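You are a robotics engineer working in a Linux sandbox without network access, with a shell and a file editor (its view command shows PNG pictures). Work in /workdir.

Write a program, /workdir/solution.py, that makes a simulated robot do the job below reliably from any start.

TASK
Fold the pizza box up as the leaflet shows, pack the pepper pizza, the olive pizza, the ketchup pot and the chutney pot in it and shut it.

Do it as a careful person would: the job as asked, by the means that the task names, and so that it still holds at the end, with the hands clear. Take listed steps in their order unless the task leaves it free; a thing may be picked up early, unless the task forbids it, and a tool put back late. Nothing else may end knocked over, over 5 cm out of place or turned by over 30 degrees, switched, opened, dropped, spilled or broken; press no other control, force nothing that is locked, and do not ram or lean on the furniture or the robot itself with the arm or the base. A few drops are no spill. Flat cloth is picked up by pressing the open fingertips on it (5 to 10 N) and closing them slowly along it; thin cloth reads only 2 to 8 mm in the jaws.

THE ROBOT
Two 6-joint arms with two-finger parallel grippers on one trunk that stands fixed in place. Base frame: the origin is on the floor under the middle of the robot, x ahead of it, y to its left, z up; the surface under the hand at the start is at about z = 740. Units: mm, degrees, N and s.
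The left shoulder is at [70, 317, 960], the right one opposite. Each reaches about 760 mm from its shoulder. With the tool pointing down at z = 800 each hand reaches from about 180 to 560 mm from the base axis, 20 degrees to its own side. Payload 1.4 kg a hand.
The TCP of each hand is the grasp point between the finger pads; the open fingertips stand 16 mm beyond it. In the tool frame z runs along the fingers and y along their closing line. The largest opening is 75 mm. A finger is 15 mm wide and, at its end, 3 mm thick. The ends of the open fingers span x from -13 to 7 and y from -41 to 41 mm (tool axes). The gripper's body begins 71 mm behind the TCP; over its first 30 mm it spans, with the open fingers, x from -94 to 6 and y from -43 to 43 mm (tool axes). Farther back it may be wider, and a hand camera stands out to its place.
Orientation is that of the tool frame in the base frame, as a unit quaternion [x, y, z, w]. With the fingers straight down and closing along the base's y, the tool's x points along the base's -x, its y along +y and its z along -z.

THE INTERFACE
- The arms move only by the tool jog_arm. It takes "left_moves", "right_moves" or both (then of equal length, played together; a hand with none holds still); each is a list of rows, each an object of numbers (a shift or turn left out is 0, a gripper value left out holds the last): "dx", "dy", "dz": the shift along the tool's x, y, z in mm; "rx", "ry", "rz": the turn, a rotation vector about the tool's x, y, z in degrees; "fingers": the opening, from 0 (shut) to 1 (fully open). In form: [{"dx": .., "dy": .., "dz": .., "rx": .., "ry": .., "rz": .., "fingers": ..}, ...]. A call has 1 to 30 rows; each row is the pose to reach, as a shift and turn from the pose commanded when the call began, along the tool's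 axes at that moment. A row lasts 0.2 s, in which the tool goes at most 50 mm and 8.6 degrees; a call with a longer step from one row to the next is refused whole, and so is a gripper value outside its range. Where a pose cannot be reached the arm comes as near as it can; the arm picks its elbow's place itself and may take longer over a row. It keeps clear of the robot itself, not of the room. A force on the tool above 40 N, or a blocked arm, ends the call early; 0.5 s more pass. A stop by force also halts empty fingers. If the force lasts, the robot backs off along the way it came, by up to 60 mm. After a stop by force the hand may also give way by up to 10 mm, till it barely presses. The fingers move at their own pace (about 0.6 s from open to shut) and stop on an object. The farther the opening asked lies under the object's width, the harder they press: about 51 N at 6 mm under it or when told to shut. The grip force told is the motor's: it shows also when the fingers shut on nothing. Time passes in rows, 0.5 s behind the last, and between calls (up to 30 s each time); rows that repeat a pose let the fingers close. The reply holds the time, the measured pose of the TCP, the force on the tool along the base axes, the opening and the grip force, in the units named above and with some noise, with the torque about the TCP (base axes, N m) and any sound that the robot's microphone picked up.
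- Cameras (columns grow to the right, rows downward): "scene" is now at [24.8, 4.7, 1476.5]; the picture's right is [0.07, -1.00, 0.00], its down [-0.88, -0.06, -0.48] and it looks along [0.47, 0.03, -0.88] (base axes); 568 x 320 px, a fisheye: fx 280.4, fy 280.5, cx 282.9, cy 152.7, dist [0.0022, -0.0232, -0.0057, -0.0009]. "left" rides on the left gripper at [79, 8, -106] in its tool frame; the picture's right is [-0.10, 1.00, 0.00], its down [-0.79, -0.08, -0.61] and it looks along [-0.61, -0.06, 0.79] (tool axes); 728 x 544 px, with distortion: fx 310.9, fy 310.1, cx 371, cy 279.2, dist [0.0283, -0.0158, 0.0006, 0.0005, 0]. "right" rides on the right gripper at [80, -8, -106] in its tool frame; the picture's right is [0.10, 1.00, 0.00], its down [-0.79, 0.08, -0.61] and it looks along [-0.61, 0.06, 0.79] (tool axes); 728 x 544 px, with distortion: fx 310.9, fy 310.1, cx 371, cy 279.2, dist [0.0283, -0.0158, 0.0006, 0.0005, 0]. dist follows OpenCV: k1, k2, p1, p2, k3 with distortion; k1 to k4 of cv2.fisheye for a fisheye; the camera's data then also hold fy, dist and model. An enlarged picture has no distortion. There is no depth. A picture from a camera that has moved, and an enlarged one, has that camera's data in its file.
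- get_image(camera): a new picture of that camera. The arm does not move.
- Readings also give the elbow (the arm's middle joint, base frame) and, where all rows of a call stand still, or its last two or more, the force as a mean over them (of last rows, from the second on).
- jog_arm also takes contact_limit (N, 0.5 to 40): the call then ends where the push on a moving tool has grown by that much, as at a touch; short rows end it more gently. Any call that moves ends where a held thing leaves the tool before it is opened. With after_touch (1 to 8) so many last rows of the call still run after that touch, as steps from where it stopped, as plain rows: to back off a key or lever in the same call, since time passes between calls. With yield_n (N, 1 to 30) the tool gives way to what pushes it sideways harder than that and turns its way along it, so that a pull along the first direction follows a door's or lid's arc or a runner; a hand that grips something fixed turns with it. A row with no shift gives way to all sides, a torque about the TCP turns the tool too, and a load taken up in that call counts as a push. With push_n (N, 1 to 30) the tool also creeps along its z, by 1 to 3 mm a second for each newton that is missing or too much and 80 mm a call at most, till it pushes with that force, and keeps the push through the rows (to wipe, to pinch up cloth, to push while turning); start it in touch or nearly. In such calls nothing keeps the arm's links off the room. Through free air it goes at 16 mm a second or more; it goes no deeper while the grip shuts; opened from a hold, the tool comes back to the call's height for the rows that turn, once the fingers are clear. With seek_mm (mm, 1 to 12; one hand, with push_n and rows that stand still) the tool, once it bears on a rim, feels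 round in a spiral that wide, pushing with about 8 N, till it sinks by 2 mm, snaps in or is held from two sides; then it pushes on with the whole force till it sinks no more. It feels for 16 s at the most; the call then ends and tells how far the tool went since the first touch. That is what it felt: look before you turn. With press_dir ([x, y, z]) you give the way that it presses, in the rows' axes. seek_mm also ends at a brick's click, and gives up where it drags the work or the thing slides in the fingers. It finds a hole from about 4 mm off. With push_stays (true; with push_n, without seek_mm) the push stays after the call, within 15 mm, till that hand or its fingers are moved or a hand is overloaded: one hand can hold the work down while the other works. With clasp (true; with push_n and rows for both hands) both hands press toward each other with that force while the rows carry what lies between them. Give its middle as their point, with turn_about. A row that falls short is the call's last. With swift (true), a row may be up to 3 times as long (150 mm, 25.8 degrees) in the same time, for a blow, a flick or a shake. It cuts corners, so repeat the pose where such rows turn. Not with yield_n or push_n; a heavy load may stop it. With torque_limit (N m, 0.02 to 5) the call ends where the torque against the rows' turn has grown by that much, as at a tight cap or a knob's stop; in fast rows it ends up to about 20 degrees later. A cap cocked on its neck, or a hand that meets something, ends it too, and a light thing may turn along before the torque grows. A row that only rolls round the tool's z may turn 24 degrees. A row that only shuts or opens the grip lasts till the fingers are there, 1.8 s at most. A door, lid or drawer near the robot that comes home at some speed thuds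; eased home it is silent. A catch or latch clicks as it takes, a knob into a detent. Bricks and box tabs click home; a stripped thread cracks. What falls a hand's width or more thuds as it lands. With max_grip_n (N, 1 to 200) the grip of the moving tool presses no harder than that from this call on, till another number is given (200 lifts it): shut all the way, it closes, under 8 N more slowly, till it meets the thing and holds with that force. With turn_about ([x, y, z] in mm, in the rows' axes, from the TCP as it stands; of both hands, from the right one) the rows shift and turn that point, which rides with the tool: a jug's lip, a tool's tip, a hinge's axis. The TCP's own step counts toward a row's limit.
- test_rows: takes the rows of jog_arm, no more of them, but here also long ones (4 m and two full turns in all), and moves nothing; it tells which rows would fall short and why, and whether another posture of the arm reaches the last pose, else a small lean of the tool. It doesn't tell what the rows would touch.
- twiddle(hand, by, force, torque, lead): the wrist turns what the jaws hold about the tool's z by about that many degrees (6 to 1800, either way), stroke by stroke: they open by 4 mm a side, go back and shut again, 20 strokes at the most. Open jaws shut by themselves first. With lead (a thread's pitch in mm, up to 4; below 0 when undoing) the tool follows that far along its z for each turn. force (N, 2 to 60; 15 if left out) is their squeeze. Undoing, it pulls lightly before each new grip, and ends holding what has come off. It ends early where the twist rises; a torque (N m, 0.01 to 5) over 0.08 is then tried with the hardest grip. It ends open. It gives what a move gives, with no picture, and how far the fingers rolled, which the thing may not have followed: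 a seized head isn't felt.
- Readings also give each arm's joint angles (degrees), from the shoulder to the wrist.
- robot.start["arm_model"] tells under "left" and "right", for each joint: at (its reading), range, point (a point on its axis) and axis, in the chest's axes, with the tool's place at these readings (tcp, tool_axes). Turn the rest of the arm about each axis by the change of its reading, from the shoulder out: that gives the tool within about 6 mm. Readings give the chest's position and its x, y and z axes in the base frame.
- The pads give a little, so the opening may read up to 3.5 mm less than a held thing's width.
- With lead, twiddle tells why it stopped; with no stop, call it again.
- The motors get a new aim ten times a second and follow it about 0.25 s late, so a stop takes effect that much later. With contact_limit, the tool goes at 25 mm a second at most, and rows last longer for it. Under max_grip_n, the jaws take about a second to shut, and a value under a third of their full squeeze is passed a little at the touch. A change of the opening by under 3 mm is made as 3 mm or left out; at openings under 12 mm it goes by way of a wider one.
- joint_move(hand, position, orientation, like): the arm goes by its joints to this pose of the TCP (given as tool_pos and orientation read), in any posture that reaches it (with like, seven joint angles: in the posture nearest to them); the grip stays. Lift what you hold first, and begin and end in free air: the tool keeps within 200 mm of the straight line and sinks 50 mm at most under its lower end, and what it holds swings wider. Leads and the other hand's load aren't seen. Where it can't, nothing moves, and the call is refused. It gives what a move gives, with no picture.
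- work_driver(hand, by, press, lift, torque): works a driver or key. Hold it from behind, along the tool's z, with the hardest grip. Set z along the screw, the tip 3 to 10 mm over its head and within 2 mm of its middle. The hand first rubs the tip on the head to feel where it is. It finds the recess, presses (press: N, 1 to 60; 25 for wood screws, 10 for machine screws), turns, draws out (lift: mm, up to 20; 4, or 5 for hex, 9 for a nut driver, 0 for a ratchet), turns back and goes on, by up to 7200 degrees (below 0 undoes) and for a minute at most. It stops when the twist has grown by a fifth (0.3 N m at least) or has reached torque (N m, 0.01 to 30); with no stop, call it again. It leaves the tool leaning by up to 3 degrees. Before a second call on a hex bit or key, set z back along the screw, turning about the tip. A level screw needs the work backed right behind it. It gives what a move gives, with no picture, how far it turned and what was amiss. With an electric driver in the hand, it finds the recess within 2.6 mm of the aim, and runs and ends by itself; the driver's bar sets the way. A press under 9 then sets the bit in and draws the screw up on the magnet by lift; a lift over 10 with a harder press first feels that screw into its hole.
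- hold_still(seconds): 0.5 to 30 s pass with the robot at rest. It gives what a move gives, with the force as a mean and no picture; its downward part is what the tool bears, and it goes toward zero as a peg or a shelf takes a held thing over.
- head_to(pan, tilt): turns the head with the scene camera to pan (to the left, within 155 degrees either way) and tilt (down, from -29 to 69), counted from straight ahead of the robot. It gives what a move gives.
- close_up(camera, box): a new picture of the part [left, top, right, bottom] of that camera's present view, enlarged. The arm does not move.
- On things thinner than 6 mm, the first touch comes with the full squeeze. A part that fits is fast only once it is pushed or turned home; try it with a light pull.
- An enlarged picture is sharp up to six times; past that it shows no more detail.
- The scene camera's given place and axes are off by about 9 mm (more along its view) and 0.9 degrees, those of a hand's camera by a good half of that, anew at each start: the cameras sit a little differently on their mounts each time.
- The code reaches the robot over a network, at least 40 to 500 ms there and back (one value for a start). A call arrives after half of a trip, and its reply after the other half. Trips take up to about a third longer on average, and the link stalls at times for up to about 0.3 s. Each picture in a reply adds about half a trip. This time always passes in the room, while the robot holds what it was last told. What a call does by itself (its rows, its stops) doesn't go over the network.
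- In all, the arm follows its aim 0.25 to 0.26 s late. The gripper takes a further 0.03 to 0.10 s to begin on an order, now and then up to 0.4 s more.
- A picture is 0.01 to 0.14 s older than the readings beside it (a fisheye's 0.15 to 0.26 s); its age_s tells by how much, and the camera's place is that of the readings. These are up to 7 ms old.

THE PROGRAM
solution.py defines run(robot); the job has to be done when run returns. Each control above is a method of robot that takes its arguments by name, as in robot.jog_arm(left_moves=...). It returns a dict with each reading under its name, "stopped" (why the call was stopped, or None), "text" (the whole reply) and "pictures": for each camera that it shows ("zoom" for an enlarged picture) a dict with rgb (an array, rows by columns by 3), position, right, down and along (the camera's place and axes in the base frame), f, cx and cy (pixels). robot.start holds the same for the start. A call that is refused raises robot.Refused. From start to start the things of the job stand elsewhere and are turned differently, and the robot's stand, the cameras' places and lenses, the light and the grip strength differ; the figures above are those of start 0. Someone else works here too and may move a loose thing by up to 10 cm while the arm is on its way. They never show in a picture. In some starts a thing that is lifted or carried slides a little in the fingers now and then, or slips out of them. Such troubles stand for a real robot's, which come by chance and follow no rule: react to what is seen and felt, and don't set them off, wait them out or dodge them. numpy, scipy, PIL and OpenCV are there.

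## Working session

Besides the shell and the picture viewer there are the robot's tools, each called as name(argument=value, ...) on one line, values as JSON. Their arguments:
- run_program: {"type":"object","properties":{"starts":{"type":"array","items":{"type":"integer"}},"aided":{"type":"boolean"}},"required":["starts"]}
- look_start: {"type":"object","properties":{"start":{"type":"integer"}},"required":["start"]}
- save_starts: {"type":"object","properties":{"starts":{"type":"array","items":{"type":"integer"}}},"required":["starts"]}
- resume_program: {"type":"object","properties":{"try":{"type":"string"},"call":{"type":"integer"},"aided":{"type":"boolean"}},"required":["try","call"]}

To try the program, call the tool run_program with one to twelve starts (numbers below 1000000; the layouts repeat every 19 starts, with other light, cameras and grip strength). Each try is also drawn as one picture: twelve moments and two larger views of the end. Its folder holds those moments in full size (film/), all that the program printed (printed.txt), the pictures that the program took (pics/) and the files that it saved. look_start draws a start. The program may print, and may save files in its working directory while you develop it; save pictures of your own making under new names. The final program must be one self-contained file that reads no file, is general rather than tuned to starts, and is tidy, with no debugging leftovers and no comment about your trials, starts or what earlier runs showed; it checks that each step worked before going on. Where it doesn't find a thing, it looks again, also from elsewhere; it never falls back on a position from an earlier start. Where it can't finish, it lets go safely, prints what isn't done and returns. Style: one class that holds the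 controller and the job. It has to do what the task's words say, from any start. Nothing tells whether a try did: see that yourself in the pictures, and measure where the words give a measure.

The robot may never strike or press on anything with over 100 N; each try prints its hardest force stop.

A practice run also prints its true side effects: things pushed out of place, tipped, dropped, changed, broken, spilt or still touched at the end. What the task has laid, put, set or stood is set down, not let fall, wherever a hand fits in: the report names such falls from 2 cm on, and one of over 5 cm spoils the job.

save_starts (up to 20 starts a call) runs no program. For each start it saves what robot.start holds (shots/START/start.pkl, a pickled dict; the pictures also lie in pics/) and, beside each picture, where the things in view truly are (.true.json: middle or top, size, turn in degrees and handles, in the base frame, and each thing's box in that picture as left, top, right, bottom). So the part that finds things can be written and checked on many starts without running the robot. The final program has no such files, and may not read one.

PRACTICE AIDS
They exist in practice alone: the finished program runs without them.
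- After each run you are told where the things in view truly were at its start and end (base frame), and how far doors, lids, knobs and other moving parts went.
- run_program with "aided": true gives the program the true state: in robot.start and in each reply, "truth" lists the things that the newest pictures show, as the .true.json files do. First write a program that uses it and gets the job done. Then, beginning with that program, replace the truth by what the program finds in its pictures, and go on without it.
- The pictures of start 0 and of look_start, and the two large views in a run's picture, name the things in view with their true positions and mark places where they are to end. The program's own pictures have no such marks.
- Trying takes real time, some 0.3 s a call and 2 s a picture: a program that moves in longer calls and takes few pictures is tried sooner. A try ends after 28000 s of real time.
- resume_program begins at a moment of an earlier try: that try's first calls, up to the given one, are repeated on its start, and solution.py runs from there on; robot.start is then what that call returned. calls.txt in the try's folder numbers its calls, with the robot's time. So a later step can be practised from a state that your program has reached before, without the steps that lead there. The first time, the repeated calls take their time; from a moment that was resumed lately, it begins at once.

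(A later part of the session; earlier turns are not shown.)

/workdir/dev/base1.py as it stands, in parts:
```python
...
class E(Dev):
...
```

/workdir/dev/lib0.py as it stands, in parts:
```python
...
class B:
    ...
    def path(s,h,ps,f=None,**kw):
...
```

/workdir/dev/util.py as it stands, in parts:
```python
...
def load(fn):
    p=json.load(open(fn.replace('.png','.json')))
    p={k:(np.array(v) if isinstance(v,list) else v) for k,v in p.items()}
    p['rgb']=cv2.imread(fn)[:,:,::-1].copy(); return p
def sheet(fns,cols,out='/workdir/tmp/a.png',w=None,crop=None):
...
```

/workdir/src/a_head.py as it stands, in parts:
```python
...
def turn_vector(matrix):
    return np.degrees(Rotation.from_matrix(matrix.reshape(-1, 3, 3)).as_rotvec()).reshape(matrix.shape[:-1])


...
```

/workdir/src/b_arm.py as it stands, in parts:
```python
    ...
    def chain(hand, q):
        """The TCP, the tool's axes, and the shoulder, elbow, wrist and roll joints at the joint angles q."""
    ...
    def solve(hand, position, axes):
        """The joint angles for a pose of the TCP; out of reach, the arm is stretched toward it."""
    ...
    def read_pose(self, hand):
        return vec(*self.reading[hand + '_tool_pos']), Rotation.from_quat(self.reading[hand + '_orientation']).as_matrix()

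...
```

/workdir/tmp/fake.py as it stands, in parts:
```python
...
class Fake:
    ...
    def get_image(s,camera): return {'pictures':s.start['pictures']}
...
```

```bash
cd /workdir && cat src/f_straddle.py src/g_slide.py src/x_dev.py dev/base1.py dev/g3.py tmp/lg.py tmp/v.py tmp/fake.py tmp/env.py
```

```text
    def straddle_options(self, name):
        """Ways to fold a panel with one hand: one finger pins its parent down, the other takes its edge."""
        hinge, push, width, shifts = self.crease_of(name)
        options = []
        for shift, lean, flip in itertools.product(shifts, (-30, -15, 0, 15, 30), (1, -1)):
            if name.endswith('wall') and (lean > 0 or shift != -flip * (30 + 0.7 * lean)):
                continue
            middle = hinge + shift * np.cross(push, Z)
            near, far = middle + (OPEN - 6 - width) * push, middle + (width + 6) * push
            axes = [self.tool_axes(push, -tilt, lean, flip) for tilt in (0, 0, 20, self.TILT, self.TILT)]
            options.append(self.option(axes, [near + 65 * Z, near, near, near, far], OPEN, flip, (lean / 45) ** 2,
                                       hinge=middle, push=push, width=width, lean=lean, flip=flip))
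        return options

    @staticmethod
    def crease_of(name):
        """A flat panel's crease, the way from its edge to the crease, its width and places along it."""
        if name == 'flap':
            return vec(0, 329.5, CARD / 2), -Y, 41.9, (-45, 0, 45)
        if name.endswith('wall'):
            shifts = (-30, -19.5, -9, 9, 19.5, 30)
            return (vec(0, -149, CARD / 2), Y, 50, shifts) if name == 'inner wall' else (vec(0, -96.6, CARD / 2), Y, 55, shifts)
        sign = SIDES[name.split()[0]]
        if name.endswith('wing'):
            return vec(sign * 97.1, 252, CARD / 2), -sign * X, 42.2, (-32, 0, 32)
        return vec(sign * 101.6, 0, CARD / 2), -sign * X, 49.9, (-60, -30, 0, 30, 60)

    def span(self, width, foothold, depth, angle):
        """The tool's tilt and opening at which the outer finger holds a panel at this angle, its edge so deep in the jaws."""
        c, s = cos_sin(angle)
        ahead, up = foothold + width * c + CARD / 2 * s, width * s - CARD / 2 * c - CARD / 2
        tilt = min(np.degrees(np.arctan2(up, ahead) - np.arcsin(min(depth / np.hypot(ahead, up), 1))), self.TILT)
        if angle - tilt < 90 and angle < 90 + self.TILT:
            return tilt, np.dot((ahead, up), cos_sin(tilt))
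        radius = min((foothold * cos_sin(self.TILT)[1] + CARD) / max(cos_sin(angle - self.TILT)[1], 0.1), width - 12)
        ahead, up = foothold + radius * c + CARD / 2 * s, radius * s - CARD / 2 * c - CARD / 2
        return np.degrees(np.arctan2(up, ahead)), np.hypot(ahead, up)

    def straddle(self, way, angle, goal, dwell=0):
        hand, flip, push, width = way['hand'], way['flip'], way['push'], way['width']
        frame = self.box_frame()[1]
        c, s = cos_sin(angle)
        for foothold in np.arange(width + 7, 0, -0.5):
            depth = min(width * s, max(width - foothold * cos_sin(self.TILT)[1], 12))
            if self.span(width, foothold, depth, angle)[1] < OPEN - 6:
                break
        foot = way['hinge'] + foothold * push + (CARD / 2 + 6 * abs(cos_sin(way['lean'])[1])) * Z

        def pose(place, tilt, opening, press, lift, asked):
            axes = self.tool_axes(push, -tilt, way['lean'], flip)
            row = self.stroke(way, place, -press * Z, opening, axes)
            q = self.stroke(way, place, opening=opening, axes=axes)[:6]
            row[:6] += self.spring(hand, q, vec(0, -flip * opening / 2, TIP), frame @ axes @ (-lift * Z))
            return np.r_[row[:6], asked]

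        tilt, opening = self.span(width, foothold, depth, angle)
        lift = -3 if angle < 6 else 0
        self.settle(hand, pose(foot + 8 * Z, tilt, OPEN, 0, 0, OPEN))
        self.move({hand: [pose(foot - 3 * Z, tilt, OPEN, 0, 0, OPEN)]}, 4)
        foot = self.felt(way)
        self.move({hand: [pose(foot, tilt, OPEN, 10, lift, OPEN), pose(foot, tilt, OPEN, 24, lift, OPEN), pose(foot, tilt, opening, 26, lift, opening - 6)]}, 6, rest=3, max_grip_n=self.SQUEEZE)
        self.st(f'squeeze d{foothold:.0f} h{depth:.0f} t{tilt:.0f} w{opening:.0f}', hand, flip); self.st('   B', hand, -flip)
        slack = self.reading[hand + '_grip_width'] - opening
        reached = angle
        while reached < goal:
            rows = []
            for _ in range(3):
                reached = min(reached + 4 + reached / 30, goal)
                tilt, opening = self.span(width, foothold, depth, reached)
                steep = np.clip((reached - tilt - 25) / 25, 0, 1)
                opening += slack * (1 - steep)
                rows.append(pose(foot, tilt, opening, self.PRESS, 3 * (1 - steep), opening - 6 + 4.5 * steep))
                if tilt >= self.TILT and reached - tilt < 42 or tilt > self.TILT + 7:
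                    goal = reached
            held = self.move({hand: rows}, 6, max_grip_n=self.SQUEEZE + 5 * steep)
            self.st(f'to {reached:.0f} t{tilt:.0f} w{opening:.0f}', hand, flip); self.st('   B', hand, -flip)
            if not held or self.reading[hand + '_grip_width'] > opening + 4.5:
                break
        if dwell and reached > 120:
            self.call('hold_still', seconds=dwell); self.st('dwell', hand, flip)
        w = self.reading[hand + '_grip_width']
        back = [pose(foot, max(tilt, 25 * steep), o, p, 0, o) for o, p in ((min(w + 8, OPEN), 20), ((w + OPEN) / 2, 15), (OPEN, 10))]
        self.move({hand: back + [pose(foot + 8 * Z, max(tilt, 25 * steep), OPEN, 0, 0, OPEN)]}, 8, max_grip_n=200)
        self.st('rest', hand, flip)

    def grip_options(self, sides, ys):
        """Ways to take an upright side from above."""
        options = []
        for side, y, lean, flip in itertools.product(sides, ys, (-32, -16, 0, 16, 32), (1, -1)):
            angle, sign = self.angles[side + ' side'], SIDES[side]
            if angle > 55:
                place = self.on_panel(side + ' side', (sign * 131, y, CARD / 2))
                axes = self.tool_axes(-sign * X, min(90 - angle, 5), lean, flip)
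                options.append(self.option(axes, [place + 55 * Z, place], 30, cost=(lean / 60) ** 2, spot=place, side=side))
        skip = [name for name in PANELS if name.endswith('side') or self.lies_flat(name, self.angles) or abs(self.angles[name]) < 20 and name.endswith('ear')]
        return self.clear_of_card(options, self.angles, skip, 4) if options else []

    def slide(self, goal):
        """Slides the box over the table by one of its sides, toward a new place."""
        boxes = np.linspace(self.box, goal, 9)
        options = self.grip_options(SIDES, (-55, 0, 55))
        plans = []
        for hand in HANDS:
            cost, q = self.rate(hand, options, boxes)
            cost[1:][abs(np.diff(q[:, :, 1, 5], axis=0)) > 90] = np.inf
            worst = np.maximum.accumulate(cost)
            total = worst + 2.0 * np.arange(9)[::-1, None]
            total[:2] = np.inf
            last, best = np.unravel_index(total.argmin(), total.shape)
            plans.append((total[last, best], last, dict(options[best], hand=hand)))
        cost, last, way = min(plans, key=lambda plan: plan[0])
        if not np.isfinite(cost):
            raise Trouble('no hand can move the box')
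        hand, place = way['hand'], way['spot']
        self.park(OTHER[hand])
        self.travel(hand, self.stroke(way, place + 55 * Z))
        self.settle(hand, self.stroke(way, place + 30 * Z))
        self.move({hand: [self.stroke(way, place), self.stroke(way, place, opening=0)]}, 12, rest=4, max_grip_n=25)
        rows = []
        for self.box in np.linspace(boxes[0], boxes[last], 16):
            rows.append(self.stroke(way, place + 3 * Z, opening=0))
        self.move({hand: rows}, 14)
        self.settle(hand, self.stroke(way, place + Z, opening=0))
        self.st('slid', hand)
        self.move({hand: [self.stroke(way, place + Z)] * 3 + [self.stroke(way, place + 55 * Z)]}, 20)
        return last == 8

    def shape_points(self, angles):
        """Points on the outlines of all panels, in the box frame."""
        points = []
        for name, (axes, shift) in self.panel_frames(angles).items():
            outline = np.array(PANELS[name][3])
            outline = np.vstack([outline, (outline + np.roll(outline, -1, 0)) / 2])
            points.append(shift + np.c_[outline, np.full(len(outline), CARD / 2)] @ axes.T)
        points = np.vstack(points)
        return points[np.unique(np.round(points / 25), axis=0, return_index=True)[1]]

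    def box_room(self, boxes, angles):
        """How much room the box has at these places: from other things, and from falling off the table."""
        origin, frame = self.box_frame(boxes)
        points = origin[..., None, :] + self.shape_points(angles) @ np.swapaxes(frame, -1, -2)
        borne = origin[..., None, :] + BORNE @ np.swapaxes(frame, -1, -2)
        normal, distance = self.table_edge
        return np.minimum(self.room_distance(points).min(-1), (borne[..., :2] @ normal - distance).min(-1))

    def placements(self, *shapes):
        """Places that the box can be slid to, with room for these shapes too, and the fare for each."""
        steps = np.arange(-240, 241, 30.0)
        moves = np.array(list(itertools.product(steps, steps, np.arange(-45, 46, 15.0))))
        moves = moves[np.hypot(moves[:, 0], moves[:, 1]) < 260]
        now = self.box_room(self.box, self.angles)
        for share in (1, 0.75, 0.5, 0.25):
            moves = moves[self.box_room(self.box + share * moves, self.angles) > min(now - 3 + 15 * share, 15)]
        moves = np.vstack([np.zeros(3), moves])
        for angles in shapes:
            moves = moves[self.box_room(self.box + moves, angles) > np.where(moves.any(1), 15, 4)]
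        fares = moves.any(1) * 1.2 + np.hypot(moves[:, 0], moves[:, 1]) / 250 + abs(moves[:, 2]) / 60
        return self.box + moves, fares

import pickle, time, base64, zlib
np.set_printoptions(precision=1, suppress=True, linewidth=220)
SHORT={'lid flap':'flap','left lid wing':'left wing','right lid wing':'right wing'}
class Dev(PizzaBoxJob):
    def __init__(s, robot):
        s.T={}; s.calls=0; s.out=open('log.txt','w'); s.rec=[]; s.truth(robot.start); super().__init__(robot)
    def truth(s,r):
        for t in r.get('truth',[]) or []: s.T[t['name']]=t
    def call(s,control,**kw):
        r=super().call(control,**kw); s.calls+=1; s.truth(r)
        if r.get('stopped'): s.log('STOPPED',r['stopped'])
        for l in r.get('text','').split('\n'):
            if 'sound' in l.lower() or 'click' in l.lower() or 'thud' in l.lower(): s.log('TEXT',l[:150])
        return r
    def log(s,*a): print(f'[{s.calls} {s.reading["time_s"]:.0f}s]',*a,file=s.out,flush=True)
    def tang(s): return {SHORT.get(n[10:],n[10:]):t['now'] for n,t in s.T.items() if 'now' in t and n.startswith('pizza box')}
    def tbox(s): b=s.T['pizza box']; return vec(*b['centre'][:2],b['yaw'])
    def state(s): return ' '.join(f"{''.join(w[0] for w in n.split()).upper()}={a:.0f}" for n,a in s.tang().items() if abs(a-s.__dict__.setdefault('shown',{}).get(n,0))>1.5 and not s.shown.__setitem__(n,a))+f" box{s.tbox()}"+(f" tilt{s.T['pizza box']['tilt']}" if s.T['pizza box']['tilt'] else '')
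    def st(s,tag,h,finger=0):
        fr=s.box_frame()[1]; s.log(tag,h[0],'tip',s.in_box(s.fingertip(h,finger)),'F',s.force(h)@fr,'lag',(s.aimed_joints(h)-s.joints(h))[3:],'w',s.reading[h+'_grip_width'],'g',s.reading[h+'_gripper_force'],s.state())
    def snap(s,P=(0,0,20),n=62):
        r=s.call('get_image',camera='scene')['pictures']['scene']
        v=dict(position=np.array(r['position']),axes=vec(r['right'],r['down'],r['along']).T,f=vec(r['f'],r['fy']),c=vec(r['cx'],r['cy']),fisheye=np.array(r['dist']))
        u=np.clip(s.project(v,s.in_room([P]))[0][0],[n,n],[568-n,320-n]); s.call('close_up',camera='scene',box=[int(x) for x in(u[0]-n,u[1]-n,u[0]+n,u[1]+n)]); s.keep()
    def keep(s):
        s.rec.append((s.calls,s.tbox(),s.tang(),{h:s.joints(h) for h in HANDS},dict(s.opening))); pickle.dump(s.rec,open('rec.pkl','wb'))
    def save(s,tag):
        d={k:v for k,v in s.__dict__.items() if k not in('robot','out','rim','reading','rec')}; d['reading']={k:v for k,v in s.reading.items() if k not in('pictures','text','truth','arm_model')}
        pickle.dump(d,open(f'state_{tag}.pkl','wb')); s.log('SAVED',tag,'call',s.calls)
    def restore(s,blob):
        d=pickle.loads(zlib.decompress(base64.b64decode(blob))); s.__dict__.update(d)
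    def route(s,h,goal,opening):
        t=time.process_time()
        try: return super().route(h,goal,opening)
        finally:
            if time.process_time()-t>1.5: s.log('route cpu',h,round(time.process_time()-t,1),s.clearance(h,np.array([s.aimed_joints(h),goal]),opening),s.aimed_joints(h),goal)
    def final(s): s.shown={}; return s.state()
LEAF={340:(530,-304,-144),327:(541,-304,-142)}
class E(Dev):
    PUSH=13; BACKS=(5,14); TILT=38; SQUEEZE=12; PRESS=31
    table_edge=(vec(.707,-.707),115.)
    def sync(s):
        if type(s.robot).__name__=='Fake' and s.box is not None and s.calls>40: return
        s.box=s.tbox(); s.box[2]%=360; s.angles.update(s.tang())
    def begin(s):
        s.sync(); x,y,yaw=LEAF[int(s.box[0])]
        s.obstacles['leaflet']=(vec(x,y,TABLE),yaw,vec(-210,-96.5,0),vec(210,96.5,265),36)
        c=np.mean([s.T[n]['centre'] for n in('pepper pizza','olive pizza','ketchup pot','chutney pot')],0)
        s.obstacles['tray']=(vec(*c[:2],TABLE),s.T['pepper pizza']['yaw'],vec(-80,-170,0),vec(80,170,36),0)
        s.park('left','right'); s.call('head_to',pan=-10,tilt=62)
        for h in('right','left'):
            fits,tips=s.calibrate_hand(h); s.log(h,len(fits),s.offsets[h],s.mounts[h],tips is not None,'res',np.abs(s.hand_errors(fits,tips,s.offsets[h],s.mounts[h],s.box))[12:].max()); s.park(h)
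    def ready(s,works,holds,shapes=()):
        t=time.process_time()
        r=s.choose(works,holds,s.box[None],np.zeros(1))
        if r[0]>1.5:
            b,f=s.placements(*shapes); r=s.choose(works,holds,b,f); s.log('placements',len(b),r[:2],'cpu',round(time.process_time()-t,1))
            if len(r)>1 and abs(r[1]-s.box).max()>1:
                goal=r[1]
                for i in range(3):
                    done=s.slide(goal); s.call('get_image',camera='scene'); want=s.box; s.sync(); s.log('slid to',want,s.box)
                    if done: break
                r=s.choose(works,holds,s.box[None],np.zeros(1))
        if len(r)==1: raise Trouble('no plan')
        c,_,w,h=r; s.log('plan',round(c,2),w['hand'],{k:w[k] for k in('flip','lean','x','most','askew') if k in w},'x',w['axes'][0][:,0],'z',w['axes'][0][:,2],'hold',h['spot'],h['axes'][0][:,2],'cpu',round(time.process_time()-t,1))
        s.park(w['hand'])
        s.travel(h['hand'],s.stroke(h,h['spot']+55*Z)); (s.grip_side if 'side' in h else s.press)(h)
        s.travel(w['hand'],s.stroke(w,w['tcp'][0]+w['axes'][0]@vec(0,w['finger']*w['opening']/2,TIP)))
        return w,h
    def ear(s,name,n=3):
        for i in range(n):
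            s.sync()
            if s.angles[name]>72: break
            w,h=s.ready(s.ear_options(name),s.hold_options([(x,y,0) for x in(-55,0,55) for y in(-55,0,60)],s.angles))
            s.fold_ear(w,name); s.let_up(h); s.snap()
            if type(s.robot).__name__=='Fake': s.angles[name]=.6*w['most']
        s.save(name.replace(' ','_'))
    def front(s):
        s.sync()
        w,h=s.ready(s.front_options(),s.hold_options([(x,y,0) for x in(-55,0,55) for y in(20,45,70)],s.angles))
        s.lock_front(w); s.let_up(h); s.snap(); s.save('front')
    def bent(s,name): return s.angles[name]+(s.angles['wall top'] if name=='inner wall' else 0)
    def solo(s,works):
        r=[(s.rate(h,works,s.box[None])[0][0],h) for h in HANDS]; c,h=min(r,key=lambda a:a[0].min()); w=dict(works[c.argmin()],hand=h)
        if not np.isfinite(c.min()): raise Trouble('no plan')
        s.log('plan',round(c.min(),2),h,'lean',w.get('lean'),w.get('hinge')); s.park(OTHER[h])
        s.travel(h,s.stroke(w,w['tcp'][0]+w['axes'][0]@vec(0,w['finger']*w['opening']/2,TIP))); return w
    def panel(s,name,goal,enough,n=4,dwell=0):
        s.sync(); w=s.solo(s.straddle_options(name))
        for i in range(n):
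            s.sync()
            if s.bent(name)>=enough: break
            try: s.straddle(w,s.bent(name),goal,dwell)
            except Trouble as e:
                s.log('TROUBLE',e); s.move({w['hand']:[s.stroke(w,s.felt(w)+10*Z)]})
        s.move({w['hand']:[s.stroke(w,s.felt(w)+60*Z,axes=w['axes'][2])]})
        s.snap(); s.save(name.replace(' ','_'))
def run(robot):
    s=E(robot); s.restore(BLOB)
    try:
        s.ear('left front ear'); s.ear('right front ear')
        s.panel('inner wall',178,90,n=5,dwell=8); s.panel('front wall',75,22,n=3)
        s.front()
    except Trouble as e: print('TROUBLE',e)
    print(s.final())
"""compact log view: lg.py RUN [from] [to]"""
import sys,glob,re,os
d=sorted(glob.glob('/workdir/runs/*'),key=os.path.getmtime)[-1] if sys.argv[1]=='-' else glob.glob(f'/workdir/runs/*{sys.argv[1]}*')[0]
L=open(d+'/log.txt').read().split('\n'); out=[]; last=''
for l in L:
    l=re.sub(r'\s+',' ',l).replace('[ ','[').replace(' ]',']').replace('. ',' ').replace('.]',']')
    m=re.match(r'\[\d+ \d+s\] B . tip (\[.*?\])',l)
    if m and out: out[-1]+=' B'+m.group(1); continue
    b=re.search(r' box\[.*?\]',l)
    if b:
        if b.group(0)==last: l=l.replace(last,'')
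        last=b.group(0)
    if '-l' not in sys.argv: l=re.sub(r' lag \[.*?\]','',l)
    out.append(l)
a=[x for x in sys.argv[2:] if x!='-l']
print('\n'.join(eval('out['+a[0]+']') if a else out))
from util import *
import sys,os
d=sorted(glob.glob('/workdir/runs/*'),key=os.path.getmtime)[-1] if sys.argv[1]=='-' else glob.glob(f'/workdir/runs/{int(sys.argv[1]):03d}_*')[0]
pat=sys.argv[2].split(','); cols=int(sys.argv[3]); w=int(sys.argv[4])
f=[x for x in sorted(glob.glob(d+'/pics/*.png')) if any(p in os.path.basename(x) for p in pat) and '000_' not in os.path.basename(x)]
if len(sys.argv)>5: f=eval('f['+sys.argv[5]+']')
print(d,len(f)); sheet(f,cols,w=w)
"""kinematic stand-in for the robot: catches code errors and planning failures"""
import sys,pickle,json,numpy as np,importlib.util,os
from scipy.spatial.transform import Rotation as Rot
sp=importlib.util.spec_from_file_location('sol','/workdir/solution.py'); sol=importlib.util.module_from_spec(sp); sp.loader.exec_module(sol)
class Fake:
    Refused=Exception
    def __init__(s,st):
        s.start=pickle.load(open(f'/workdir/shots/{st}/start.pkl','rb')); s.start['truth']=json.load(open(f'/workdir/shots/{st}/pics/000_scene.true.json'))['things']
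        s.r={k:v for k,v in s.start.items() if k not in('pictures','truth')}; s.r['stopped']=None
        s.p={h:(np.array(s.r[h+'_tool_pos']),Rot.from_quat(s.r[h+'_orientation']).as_matrix()) for h in('left','right')}
    def jog_arm(s,left_moves=None,right_moves=None,**kw):
        for h,m in(('left',left_moves),('right',right_moves)):
            if not m: continue
            assert len(m)<=30; p0,R0=s.p[h]; lp,lR=p0,R0
            for r in m:
                p=p0+R0@[r['dx'],r['dy'],r['dz']]; R=R0@Rot.from_rotvec([r['rx'],r['ry'],r['rz']],degrees=True).as_matrix()
                assert np.linalg.norm(p-lp)<50 and np.degrees(Rot.from_matrix(lR.T@R).magnitude())<8.6; lp,lR=p,R
            s.p[h]=p,R; s.r=dict(s.r); s.r[h+'_tool_pos']=p.tolist(); s.r[h+'_orientation']=Rot.from_matrix(R).as_quat().tolist(); s.r[h+'_grip_width']=m[-1]['fingers']*75; n=len(m)
        s.r['time_s']+=.7+.2*n; return s.r
    def get_image(s,camera): return {'pictures':s.start['pictures']}
    def close_up(s,**k): return {'pictures':{}}
    def head_to(s,**k): return s.r
    def hold_still(s,**k): return s.r
if __name__=='__main__':
    os.makedirs('/workdir/tmp/fk',exist_ok=True); os.chdir('/workdir/tmp/fk')
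    def cal(s,h):
        for q in s.lookouts(h,6): s.travel(h,np.r_[q,75])
        raise_=s.picture(h); return [],None
    sol.Dev.calibrate_hand=cal
    sol.Dev.hand_errors=lambda s,*a:np.zeros(13)
    for st in sys.argv[1:]:
        sol.run(Fake(int(st))); os.system('grep -E "plan" log.txt; tail -1 log.txt')
import sys; sys.path.insert(0,'/workdir'); sys.path.insert(0,'/workdir/tmp')
import os; os.chdir('/workdir/tmp/fk')
from fake import *
from fake import sol as S
globals().update({k:v for k,v in vars(S).items() if not k.startswith('__')})
def mk(st=8):
    s=S.E(Fake(st))
    if S.BLOB: s.restore(S.BLOB)
    s.sync(); return s
```

resume_program(try="018_start8", call=93, aided=true)

```text
start 8: the program ran to its end; ended at 302 s after 40 calls; force stops 1, the hardest at 48 N; side effects: box right side is still touched; picture: runs/020_start8/film.png
truly, at the start (base frame, mm): pizza box middle [340.0, -9.0, 741.0], turned 137.0 degrees; pepper pizza middle [720.0, -13.0, 755.0], turned 178.0 degrees; pizza box inside top [338.0, -10.0, 743.0], turned 137.0 degrees; olive pizza middle [719.0, 73.0, 755.0], turned -178.0 degrees; ketchup pot middle [757.0, 181.0, 760.0], turned -180.0 degrees; chutney pot middle [681.0, 181.0, 760.0], turned -180.0 degrees; pizza box back wall middle [256.0, -98.0, 741.0], turned to -0.0 degrees (shut 90.0, open 0.0); pizza box left back ear middle [349.0, -184.0, 741.0], turned to 0.0 degrees (shut 90.0, open 0.0); pizza box left side middle [432.0, -96.0, 741.0], turned to 0.0 degrees (shut 90.0, open 0.0); pizza box lid middle [177.0, -183.0, 741.0], turned to 0.0 degrees (shut 90.0, open 0.0); pizza box left lid wing middle [259.0, -265.0, 741.0], turned to 0.0 degrees (shut 90.0, open 0.0); pizza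 box right front ear middle [331.0, 167.0, 741.0], turned to -0.0 degrees (shut 90.0, open 0.0); pizza box right back ear middle [164.0, -11.0, 741.0], turned to 0.0 degrees (shut 90.0, open 0.0); pizza box right side middle [247.0, 77.0, 741.0], turned to 0.0 degrees (shut 90.0, open 0.0); pizza box right lid wing middle [89.0, -106.0, 741.0], turned to 0.0 degrees (shut 90.0, open 0.0); box leaflet middle [530.0, -304.0, 873.0], turned -144.0 degrees
truly, at the end (base frame, mm): pizza box middle [408.0, -103.0, 741.0], turned 149.0 degrees; pepper pizza middle [720.0, -13.0, 755.0], turned 178.0 degrees; pizza box inside top [407.0, -104.0, 743.0], turned 149.0 degrees; olive pizza middle [719.0, 73.0, 755.0], turned -178.0 degrees; ketchup pot middle [757.0, 181.0, 760.0], turned -180.0 degrees; chutney pot middle [681.0, 181.0, 760.0], turned -180.0 degrees; pizza box right side middle [316.0, -48.0, 766.0], turned to 77.0 degrees (shut 90.0, open 0.0); pizza box right front ear middle [378.0, 58.0, 766.0], turned to -1.2 degrees (shut 90.0, open 0.0); pizza box right back ear middle [253.0, -151.0, 766.0], turned to -1.1 degrees (shut 90.0, open 0.0); pizza box front wall middle [470.0, 1.0, 742.0], turned to 0.0 degrees (shut 90.0, open 0.0); pizza box wall top middle [485.0, 26.0, 742.0], turned to 0.0 degrees (shut 90.0, open 0.0); pizza box back wall middle [345.0, -207.0, 742.0], turned to 0.0 degrees (shut 90.0, open 0.0); pizza box inner wall middle [499.0, 50.0, 742.0], turned to 0.0 degrees (shut 90.0, open 0.0); pizza box left front ear middle [539.0, -50.0, 770.0], turned to 45.4 degrees (shut 90.0, open 0.0); pizza box left side middle [498.0, -158.0, 766.0], turned to 79.7 degrees (shut 90.0, open 0.0); pizza box left back ear middle [436.0, -262.0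, 766.0], turned to -0.5 degrees (shut 90.0, open 0.0)
truly, parts that move: pizza box back wall turns from 90 (shut) to 0 (open) degrees: -0 at the start, -0.1 to 0.8 on the way, 0 at the end; pizza box left back ear turns from 90 (shut) to 0 (open) degrees: 0 at the start, -0.5 to 0 on the way, -0.5 at the end; pizza box left side turns from 90 (shut) to 0 (open) degrees: 0 at the start, 0 to 85.3 on the way, 79.7 at the end; pizza box lid turns from 90 (shut) to 0 (open) degrees: 0 at the start, 0 to 0.2 on the way, 0.1 at the end; pizza box left lid wing turns from 90 (shut) to 0 (open) degrees: 0 at the start, 0 to 0 on the way, 0 at the end; pizza box right front ear turns from 90 (shut) to 0 (open) degrees: -0 at the start, -1.2 to -0 on the way, -1.2 at the end; pizza box right back ear turns from 90 (shut) to 0 (open) degrees: 0 at the start, -1.2 to 0 on the way, -1.1 at the end; pizza box right side turns from 90 (shut) to 0 (open) degrees: 0 at the start, 0 to 83.3 on the way, 77 at the end
TROUBLE the arm was stopped: stopped in row 3 (left hand): the force on the tool passed its limit at 48 N (the readings are from after the stop); the commanded pose is now the measured one
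LS=80 RS=77 LFE=45 box[ 408. -103.  149.]
```

```bash
cd /workdir && python tmp/lg.py 020 -l; tail -8 runs/020_start8/calls.txt | cut -c1-300
```

```text
[93 214s] placements 90 (np.float64(2.326589029096601), array([343., -13., 136])) cpu 1.3
[93 214s] plan 2.33 right {'flip': -1, 'lean': -24, 'most': 80, 'askew': 0} x [0 0.9 -0.4] z [0.1 -0.4 -0.9] hold [55 -55 3] [-0.2 -0.2 -0.9] cpu 1.3
[101 233s] hold l tip [61.5 -55.5 0.8] F [-1.1 2 20] lag [3.3 -7.6 1.6] w 0.0 g 44.0 LS=80 RS=71 box[343 -13 136]
[107 248s] grip r tip [-103.2 -133 27.9] F [-4.2 -11.9 -0.3] lag [0.2 0.4 -0.1] w 2.4 g 24.8 LS=84
[108 251s] ear 24 r tip [-90.1 -130.6 30.1] F [4.5 13.6 -4] lag [0.8 -1 -1.4] w 2.4 g 25.3 LFE=22
[109 253s] ear 52 r tip [-75 -120.7 31.9] F [4.7 12.2 -4.3] lag [1.3 -1.5 -1.4] w 2.4 g 25.0 LFE=50 tilt1
[110 255s] ear 80 r tip [-67.6 -104.7 32.6] F [3.4 13.9 -3.9] lag [1.3 -1.2 -1.2] w 2.4 g 25.4 LFE=79 tilt1
[114 268s] rest r tip [-74.5 -125.2 85.5] F [-0.7 -1 -3] lag [1.9 -0.2 0.6] w 30.5 g 0.1 LS=80 LFE=46
[117 270s] placements 90 (np.float64(1.9275058749381981), array([343., -43., 121])) cpu 1.2
[129 296s] slid l tip [108.4 -55.1 30.9] F [-0.3 3.1 5.4] lag [0.8 0.3 0.1] w 3.0 g 27.7 RS=82 box[347 -42 123]
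[131 298s] slid to [343 -43 121] [347 -42 123]
[131 298s] plan 0.33 right {'flip': 1, 'lean': 0, 'most': 145, 'askew': 24} x [0.9 -0.3 0.1] z [0.1 0 -1] hold [55 60 3] [0 0 -1] cpu 1.5
[133 302s] STOPPED stopped in row 3 (left hand): the force on the tool passed its limit at 48 N (the readings are from after the stop); the commanded pose is now the measured one

126 293.4 s jog_arm
127 294.2 s jog_arm
128 295.0 s jog_arm
129 296.0 s jog_arm
130 298.1 s jog_arm
131 298.2 s get_image
132 300.9 s jog_arm
133 302.0 s jog_arm
```

View /workdir/runs/020_start8/film.png

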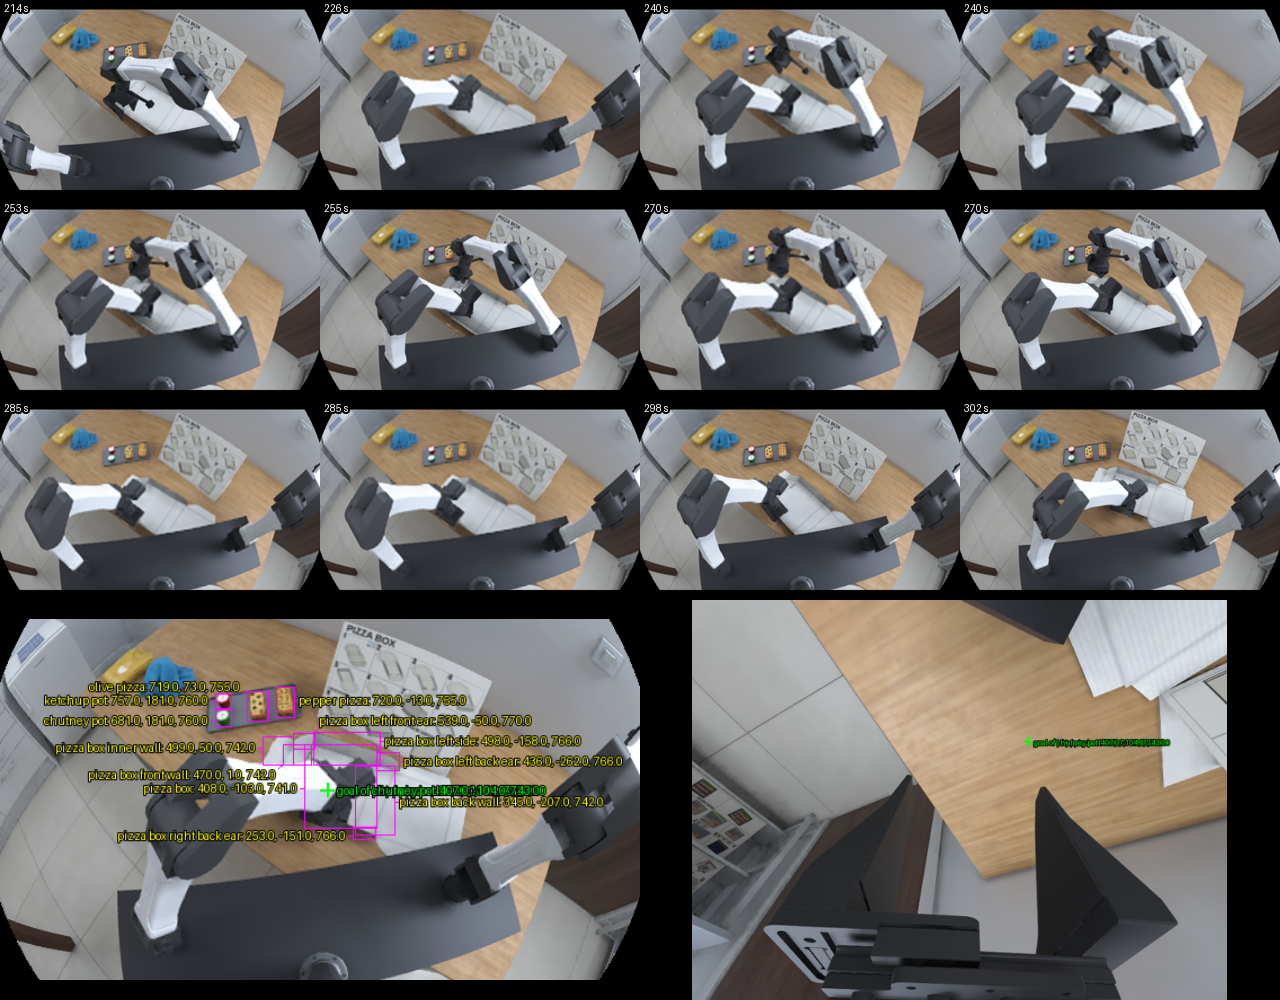

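```bash
cd /workdir && ls runs/020_start8 runs/020_start8/film && cat dev/util.py && sed -n 125,140p runs/020_start8/calls.txt | cut -c1-200; cp solution.py tmp/sol_g3.py; cat > solution.py <<'E'
def run(robot):
    s=robot.start
    print({k:v for k,v in s.items() if k.startswith('left') or k in('time_s','stopped')})
    r=robot.get_image(camera='scene'); 
    print([(t['centre'],t['yaw']) for t in r['truth'] if t['name']=='pizza box'])
    robot.get_image(camera='left')
E
```

```text
runs/020_start8:
calls.txt
film
film.png
log.txt
pics
printed.txt
rec.pkl
solution.py

runs/020_start8/film:
00_214s.png
01_226s.png
02_240s.png
03_240s.png
04_253s.png
05_255s.png
06_270s.png
07_270s.png
08_285s.png
09_285s.png
10_298s.png
11_302s.png
import sys; sys.path.insert(0,'/workdir/dev')
from lib0 import *
import json,glob
def load(fn):
    p=json.load(open(fn.replace('.png','.json')))
    p={k:(np.array(v) if isinstance(v,list) else v) for k,v in p.items()}
    p['rgb']=cv2.imread(fn)[:,:,::-1].copy(); return p
def sheet(fns,cols,out='/workdir/tmp/a.png',w=None,crop=None):
    ims=[]
    for f in fns:
        i=cv2.imread(f) if isinstance(f,str) else f
        if crop: i=i[crop[1]:crop[3],crop[0]:crop[2]]
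        if w: i=cv2.resize(i,(w,int(i.shape[0]*w/i.shape[1])),interpolation=cv2.INTER_AREA)
        i=i.copy()
        if isinstance(f,str): cv2.putText(i,f.split('/')[-1][:-4],(4,16),0,.5,(0,255,255),1)
        ims.append(i)
    H=max(i.shape[0] for i in ims); W=max(i.shape[1] for i in ims)
    rows=(len(ims)+cols-1)//cols; a=np.zeros((rows*H,cols*W,3),np.uint8)
    for k,i in enumerate(ims): a[k//cols*H:k//cols*H+i.shape[0],k%cols*W:k%cols*W+i.shape[1]]=i
    cv2.imwrite(out,a)
def scatter(x,y,c=None,title='',W=400,H=300):
    a=np.full((H,W,3),255,np.uint8); x=np.array(x,float); y=np.array(y,float)
    lo=np.array([x.min(),y.min()]); hi=np.array([x.max(),y.max()])+1e-9
    def px(u,v): return int(20+(u-lo[0])/(hi[0]-lo[0])*(W-40)),int(H-20-(v-lo[1])/(hi[1]-lo[1])*(H-50))
    cv2.line(a,px(0,lo[1]),px(0,hi[1]),(200,200,200)); cv2.line(a,px(lo[0],0),px(hi[0],0),(200,200,200))
    for i in range(len(x)): cv2.circle(a,px(x[i],y[i]),2,[(200,0,0),(0,0,220),(0,150,0),(0,150,200),(150,0,150)][0 if c is None else int(c[i])%5],-1)
    cv2.putText(a,f'{title} x[{lo[0]:.2f},{hi[0]:.2f}] y[{lo[1]:.2f},{hi[1]:.2f}]',(4,16),0,.42,(0,0,0),1); return a
125 292.5 s jog_arm
126 293.4 s jog_arm
127 294.2 s jog_arm
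128 295.0 s jog_arm
129 296.0 s jog_arm
130 298.1 s jog_arm
131 298.2 s get_image
132 300.9 s jog_arm
133 302.0 s jog_arm
```

resume_program(try="020_start8", call=132, aided=true)

```text
start 8: the program ran to its end; ended at 301 s after 2 calls; force stops 0; side effects: box right side is still touched; picture: runs/021_start8/film.png
truly, at the start (base frame, mm): pizza box middle [340.0, -9.0, 741.0], turned 137.0 degrees; pepper pizza middle [720.0, -13.0, 755.0], turned 178.0 degrees; pizza box inside top [338.0, -10.0, 743.0], turned 137.0 degrees; olive pizza middle [719.0, 73.0, 755.0], turned -178.0 degrees; ketchup pot middle [757.0, 181.0, 760.0], turned -180.0 degrees; chutney pot middle [681.0, 181.0, 760.0], turned -180.0 degrees; pizza box back wall middle [256.0, -98.0, 741.0], turned to -0.0 degrees (shut 90.0, open 0.0); pizza box left back ear middle [349.0, -184.0, 741.0], turned to 0.0 degrees (shut 90.0, open 0.0); pizza box left side middle [432.0, -96.0, 741.0], turned to 0.0 degrees (shut 90.0, open 0.0); pizza box lid middle [177.0, -183.0, 741.0], turned to 0.0 degrees (shut 90.0, open 0.0); pizza box left lid wing middle [259.0, -265.0, 741.0], turned to 0.0 degrees (shut 90.0, open 0.0); pizza box right front ear middle [331.0, 167.0, 741.0], turned to -0.0 degrees (shut 90.0, open 0.0); pizza box right back ear middle [164.0, -11.0, 741.0], turned to 0.0 degrees (shut 90.0, open 0.0); pizza box right side middle [247.0, 77.0, 741.0], turned to 0.0 degrees (shut 90.0, open 0.0); pizza box right lid wing middle [89.0, -106.0, 741.0], turned to 0.0 degrees (shut 90.0, open 0.0); box leaflet middle [530.0, -304.0, 873.0], turned -144.0 degrees
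truly, at the end (base frame, mm): pizza box middle [407.0, -103.0, 742.0], turned 149.0 degrees; pepper pizza middle [720.0, -13.0, 755.0], turned 178.0 degrees; pizza box inside top [407.0, -104.0, 743.0], turned 149.0 degrees; olive pizza middle [719.0, 73.0, 755.0], turned -178.0 degrees; ketchup pot middle [757.0, 181.0, 760.0], turned -180.0 degrees; chutney pot middle [681.0, 181.0, 760.0], turned -180.0 degrees; pizza box right side middle [316.0, -48.0, 766.0], turned to 76.9 degrees (shut 90.0, open 0.0); pizza box right front ear middle [378.0, 58.0, 766.0], turned to -1.2 degrees (shut 90.0, open 0.0); pizza box right back ear middle [253.0, -151.0, 766.0], turned to -1.1 degrees (shut 90.0, open 0.0); pizza box front wall middle [470.0, 1.0, 742.0], turned to 0.0 degrees (shut 90.0, open 0.0); pizza box back wall middle [345.0, -207.0, 742.0], turned to 0.0 degrees (shut 90.0, open 0.0); pizza box inner wall middle [499.0, 50.0, 742.0], turned to 0.0 degrees (shut 90.0, open 0.0); pizza box left front ear middle [539.0, -50.0, 770.0], turned to 45.4 degrees (shut 90.0, open 0.0); pizza box left side middle [498.0, -158.0, 766.0], turned to 79.7 degrees (shut 90.0, open 0.0); pizza box left back ear middle [436.0, -262.0, 766.0], turned to -0.5 degrees (shut 90.0, open 0.0); pizza box right lid wing middle [183.0, -250.0, 742.0], turned to 0.2 degrees (shut 90.0, open 0.0)
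truly, parts that move: pizza box back wall turns from 90 (shut) to 0 (open) degrees: -0 at the start, -0.1 to 0.8 on the way, 0 at the end; pizza box left back ear turns from 90 (shut) to 0 (open) degrees: 0 at the start, -0.5 to 0 on the way, -0.5 at the end; pizza box left side turns from 90 (shut) to 0 (open) degrees: 0 at the start, 0 to 85.3 on the way, 79.7 at the end; pizza box lid turns from 90 (shut) to 0 (open) degrees: 0 at the start, 0 to 0.2 on the way, -0 at the end; pizza box left lid wing turns from 90 (shut) to 0 (open) degrees: 0 at the start, 0 to 0 on the way, 0 at the end; pizza box right front ear turns from 90 (shut) to 0 (open) degrees: -0 at the start, -1.2 to -0 on the way, -1.2 at the end; pizza box right back ear turns from 90 (shut) to 0 (open) degrees: 0 at the start, -1.1 to 0 on the way, -1.1 at the end; pizza box right side turns from 90 (shut) to 0 (open) degrees: 0 at the start, 0 to 83.3 on the way, 76.9 at the end
{'stopped': None, 'time_s': 300.9, 'left_tool_pos': [307.6, -34.1, 791.4], 'left_orientation': [0.838, 0.534, 0.063, 0.087], 'left_contact_force': [1.4, 4.5, 27.1], 'left_wrist_torque': [-0.21, -0.2, -0.67], 'left_grip_width': 3.0, 'left_gripper_force': 27.0, 'left_joint angles': [61.4, 39.3, 0.0, 97.6, 33.6, 97.8, -54.2], 'left_elbow': [149.0, 136.0, 1163.9], "left joints allow a turn about the tool's z of": [70.0, -170.0]}
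[([407.0, -103.0, 742.0], 149.0)]
```

```bash
cd /workdir && ls runs/021_start8/pics; python - <<'E'
import sys; sys.path.insert(0,'dev')
from util import *
sheet(['runs/020_start8/film/10_298s.png','runs/020_start8/film/11_302s.png']+sorted(glob.glob('runs/021_start8/pics/*left.png'))[-1:],3,w=560)
E
cat > solution.py <<'E'
def run(robot):
    s=robot.start
    print({k:v for k,v in s.items() if k.startswith('left') or k in('time_s','stopped')})
    r=robot.get_image(camera='scene'); 
    print([(t['centre'],t['yaw']) for t in r['truth'] if t['name']=='pizza box'])
E
```

```text
168_scene.json
168_scene.png
169_left.json
169_left.png
```

View /workdir/tmp/a.png

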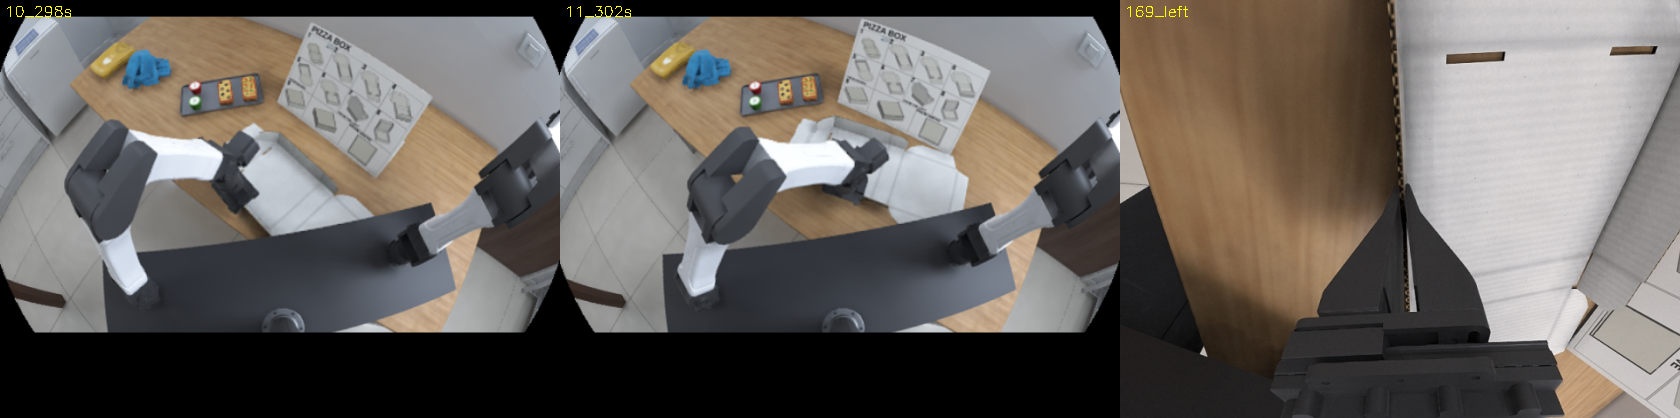

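resume_program(try="020_start8", call=130, aided=true)

```text
start 8: the program ran to its end; ended at 298 s after 1 calls; force stops 0; side effects: none; picture: runs/022_start8/film.png
truly, at the start (base frame, mm): pizza box middle [340.0, -9.0, 741.0], turned 137.0 degrees; pepper pizza middle [720.0, -13.0, 755.0], turned 178.0 degrees; pizza box inside top [338.0, -10.0, 743.0], turned 137.0 degrees; olive pizza middle [719.0, 73.0, 755.0], turned -178.0 degrees; ketchup pot middle [757.0, 181.0, 760.0], turned -180.0 degrees; chutney pot middle [681.0, 181.0, 760.0], turned -180.0 degrees; pizza box back wall middle [256.0, -98.0, 741.0], turned to -0.0 degrees (shut 90.0, open 0.0); pizza box left back ear middle [349.0, -184.0, 741.0], turned to 0.0 degrees (shut 90.0, open 0.0); pizza box left side middle [432.0, -96.0, 741.0], turned to 0.0 degrees (shut 90.0, open 0.0); pizza box lid middle [177.0, -183.0, 741.0], turned to 0.0 degrees (shut 90.0, open 0.0); pizza box left lid wing middle [259.0, -265.0, 741.0], turned to 0.0 degrees (shut 90.0, open 0.0); pizza box right front ear middle [331.0, 167.0, 741.0], turned to -0.0 degrees (shut 90.0, open 0.0); pizza box right back ear middle [164.0, -11.0, 741.0], turned to 0.0 degrees (shut 90.0, open 0.0); pizza box right side middle [247.0, 77.0, 741.0], turned to 0.0 degrees (shut 90.0, open 0.0); pizza box right lid wing middle [89.0, -106.0, 741.0], turned to 0.0 degrees (shut 90.0, open 0.0); box leaflet middle [530.0, -304.0, 873.0], turned -144.0 degrees
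truly, at the end (base frame, mm): pizza box middle [347.0, -42.0, 742.0], turned 123.0 degrees; pepper pizza middle [720.0, -13.0, 755.0], turned 178.0 degrees; pizza box inside top [345.0, -43.0, 743.0], turned 123.0 degrees; olive pizza middle [719.0, 73.0, 755.0], turned -178.0 degrees; ketchup pot middle [757.0, 181.0, 760.0], turned -180.0 degrees; chutney pot middle [681.0, 181.0, 760.0], turned -180.0 degrees; pizza box right side middle [287.0, 50.0, 765.0], turned to 70.8 degrees (shut 90.0, open 0.0); pizza box front wall middle [449.0, 24.0, 742.0], turned to 0.4 degrees (shut 90.0, open 0.0); pizza box inner wall middle [496.0, 55.0, 742.0], turned to -0.0 degrees (shut 90.0, open 0.0); pizza box right back ear middle [185.0, -16.0, 765.0], turned to -1.2 degrees (shut 90.0, open 0.0); pizza box left front ear middle [489.0, -51.0, 770.0], turned to 45.7 degrees (shut 90.0, open 0.0); pizza box back wall middle [245.0, -108.0, 742.0], turned to -0.1 degrees (shut 90.0, open 0.0); pizza box left side middle [405.0, -131.0, 766.0], turned to 80.0 degrees (shut 90.0, open 0.0); pizza box left back ear middle [303.0, -197.0, 766.0], turned to -0.5 degrees (shut 90.0, open 0.0); pizza box lid middle [147.0, -172.0, 741.0], turned to 0.1 degrees (shut 90.0, open 0.0); pizza box left lid wing middle [208.0, -271.0, 742.0], turned to 0.2 degrees (shut 90.0, open 0.0)
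truly, parts that move: pizza box back wall turns from 90 (shut) to 0 (open) degrees: -0 at the start, -0.1 to 0.8 on the way, -0.1 at the end; pizza box left back ear turns from 90 (shut) to 0 (open) degrees: 0 at the start, -0.5 to 0 on the way, -0.5 at the end; pizza box left side turns from 90 (shut) to 0 (open) degrees: 0 at the start, 0 to 85.3 on the way, 80 at the end; pizza box lid turns from 90 (shut) to 0 (open) degrees: 0 at the start, 0 to 0.2 on the way, 0.1 at the end; pizza box left lid wing turns from 90 (shut) to 0 (open) degrees: 0 at the start, 0 to 0.2 on the way, 0.2 at the end; pizza box right front ear turns from 90 (shut) to 0 (open) degrees: -0 at the start, -1.2 to -0 on the way, -1.2 at the end; pizza box right back ear turns from 90 (shut) to 0 (open) degrees: 0 at the start, -1.2 to 0 on the way, -1.2 at the end; pizza box right side turns from 90 (shut) to 0 (open) degrees: 0 at the start, 0 to 83.3 on the way, 70.8 at the end
{'stopped': None, 'time_s': 298.1, 'left_tool_pos': [332.1, 71.8, 790.7], 'left_orientation': [0.953, 0.294, 0.012, 0.078], 'left_contact_force': [1.5, -2.1, 0.1], 'left_wrist_torque': [-0.07, -0.02, 0.05], 'left_grip_width': 29.4, 'left_gripper_force': 0.1, 'left_joint angles': [45.6, 23.6, 0.0, 123.4, 24.3, 87.2, -99.9], 'left_elbow': [148.0, 210.0, 1201.9], 'left hand out of reach, approached as far as the arm can': "row 1 (row 1: the arm can't take that pose from this posture; short by 0.0 mm and 6.0 degrees)", "left joints allow a turn about the tool's z of": [10.0, -230.0]}
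[([347.0, -42.0, 742.0], 123.0)]
```

```bash
cd /workdir && python - <<'E'
import pickle
s=pickle.load(open('shots/8/start.pkl','rb'))
for h in('left','right'):
    m=s['arm_model'][h]
    print(h, {k:v for k,v in m.items() if k!='joints'} if isinstance(m,dict) else type(m))
    for j in (m['joints'] if 'joints' in m else []): print('  ',j)
print([k for k in s.keys()])
E
cat src/[a-w]_*.py src/x_dev.py dev/base1.py > solution.py; cat >> solution.py <<'E'
def run(robot):
    s=E(robot)
    print(robot.start['text'][:900])
    q=s.solve('left',*s.read_pose('left')); print(q)
    p0,R0=s.read_pose('left')
    for j6 in(-90,-100,-104,-108,-112,-116,-120,100,110,116,120):
        qq=q.copy(); qq[5]=j6; p,R,_=s.chain('left',qq)
        v=np.r_[(p-p0)@R0,turn_vector(R0.T@R)]
        r=robot.test_rows(left_moves=[dict(zip(('dx','dy','dz','rx','ry','rz'),v.tolist()))])
        print(j6,r['text'][:200].replace('\n',' '))
E
```

```text
left {'at': [26.47, 8.17, 0.0, 88.51, 82.83, 89.46, 26.06], 'range': [[-148.0, 173.0], [-88.0, 118.0], [0.0, 0.0], [2.0, 175.0], [-88.0, 88.0], [2.0, 178.0], [-118.0, 118.0]], 'point': [[60.0, 300.0, -40.9], [77.9, 291.1, 0.0], [77.9, 291.1, 0.0], [111.5, 274.4, 261.3], [335.5, 162.8, 292.4], [371.5, 144.9, 218.8], [336.2, 162.1, 183.1]], 'axis': [[0.0, 0.0, -1.0], [0.4457, 0.8952, 0.0], [0.0, 0.0, 0.0], [0.4457, 0.8952, 0.0], [0.4457, 0.8952, 0.0], [0.8952, -0.4457, 0.0085], [-0.0035, 0.0122, 0.9999]], 'slides': [False, False, False, False, False, False, False], 'tcp': [292.7, 160.8, 52.0], 'tool_axes': [[-1.0, 0.0071, -0.0035], [0.0071, 0.9999, -0.0122], [0.0035, -0.0122, -0.9999]]}
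right {'at': [30.76, 15.28, 0.0, 93.3, 70.89, 89.61, 30.16], 'range': [[-148.0, 173.0], [-88.0, 118.0], [0.0, 0.0], [2.0, 175.0], [-88.0, 88.0], [2.0, 178.0], [-118.0, 118.0]], 'point': [[60.0, -300.0, -40.9], [77.2, -289.8, 0.0], [77.2, -289.8, 0.0], [137.0, -254.2, 254.7], [353.0, -125.6, 233.5], [387.5, -105.1, 159.8], [353.7, -124.9, 124.2]], 'axis': [[0.0, 0.0, 1.0], [-0.5114, 0.8593, 0.0], [0.0, 0.0, 0.0], [-0.5114, 0.8593, 0.0], [-0.5114, 0.8593, 0.0], [-0.8593, -0.5114, -0.0092], [0.0045, 0.0105, -0.9999]], 'slides': [False, False, False, False, False, False, False], 'tcp': [310.3, -124.0, -7.0], 'tool_axes': [[-0.9999, -0.0105, -0.0046], [-0.0105, 0.9999, 0.0104], [0.0045, 0.0105, -0.9999]]}
['stopped', 'text', 'time_s', 'left_tool_pos', 'left_orientation', 'left_contact_force', 'left_wrist_torque', 'left_grip_width', 'left_gripper_force', 'left_joint angles', 'left_elbow', 'right_tool_pos', 'right_orientation', 'right_contact_force', 'right_wrist_torque', 'right_grip_width', 'right_gripper_force', 'right_joint angles', 'right_elbow', 'chest position', 'chest axes', 'head pan, tilt', 'pictures', 'arm_model']
```

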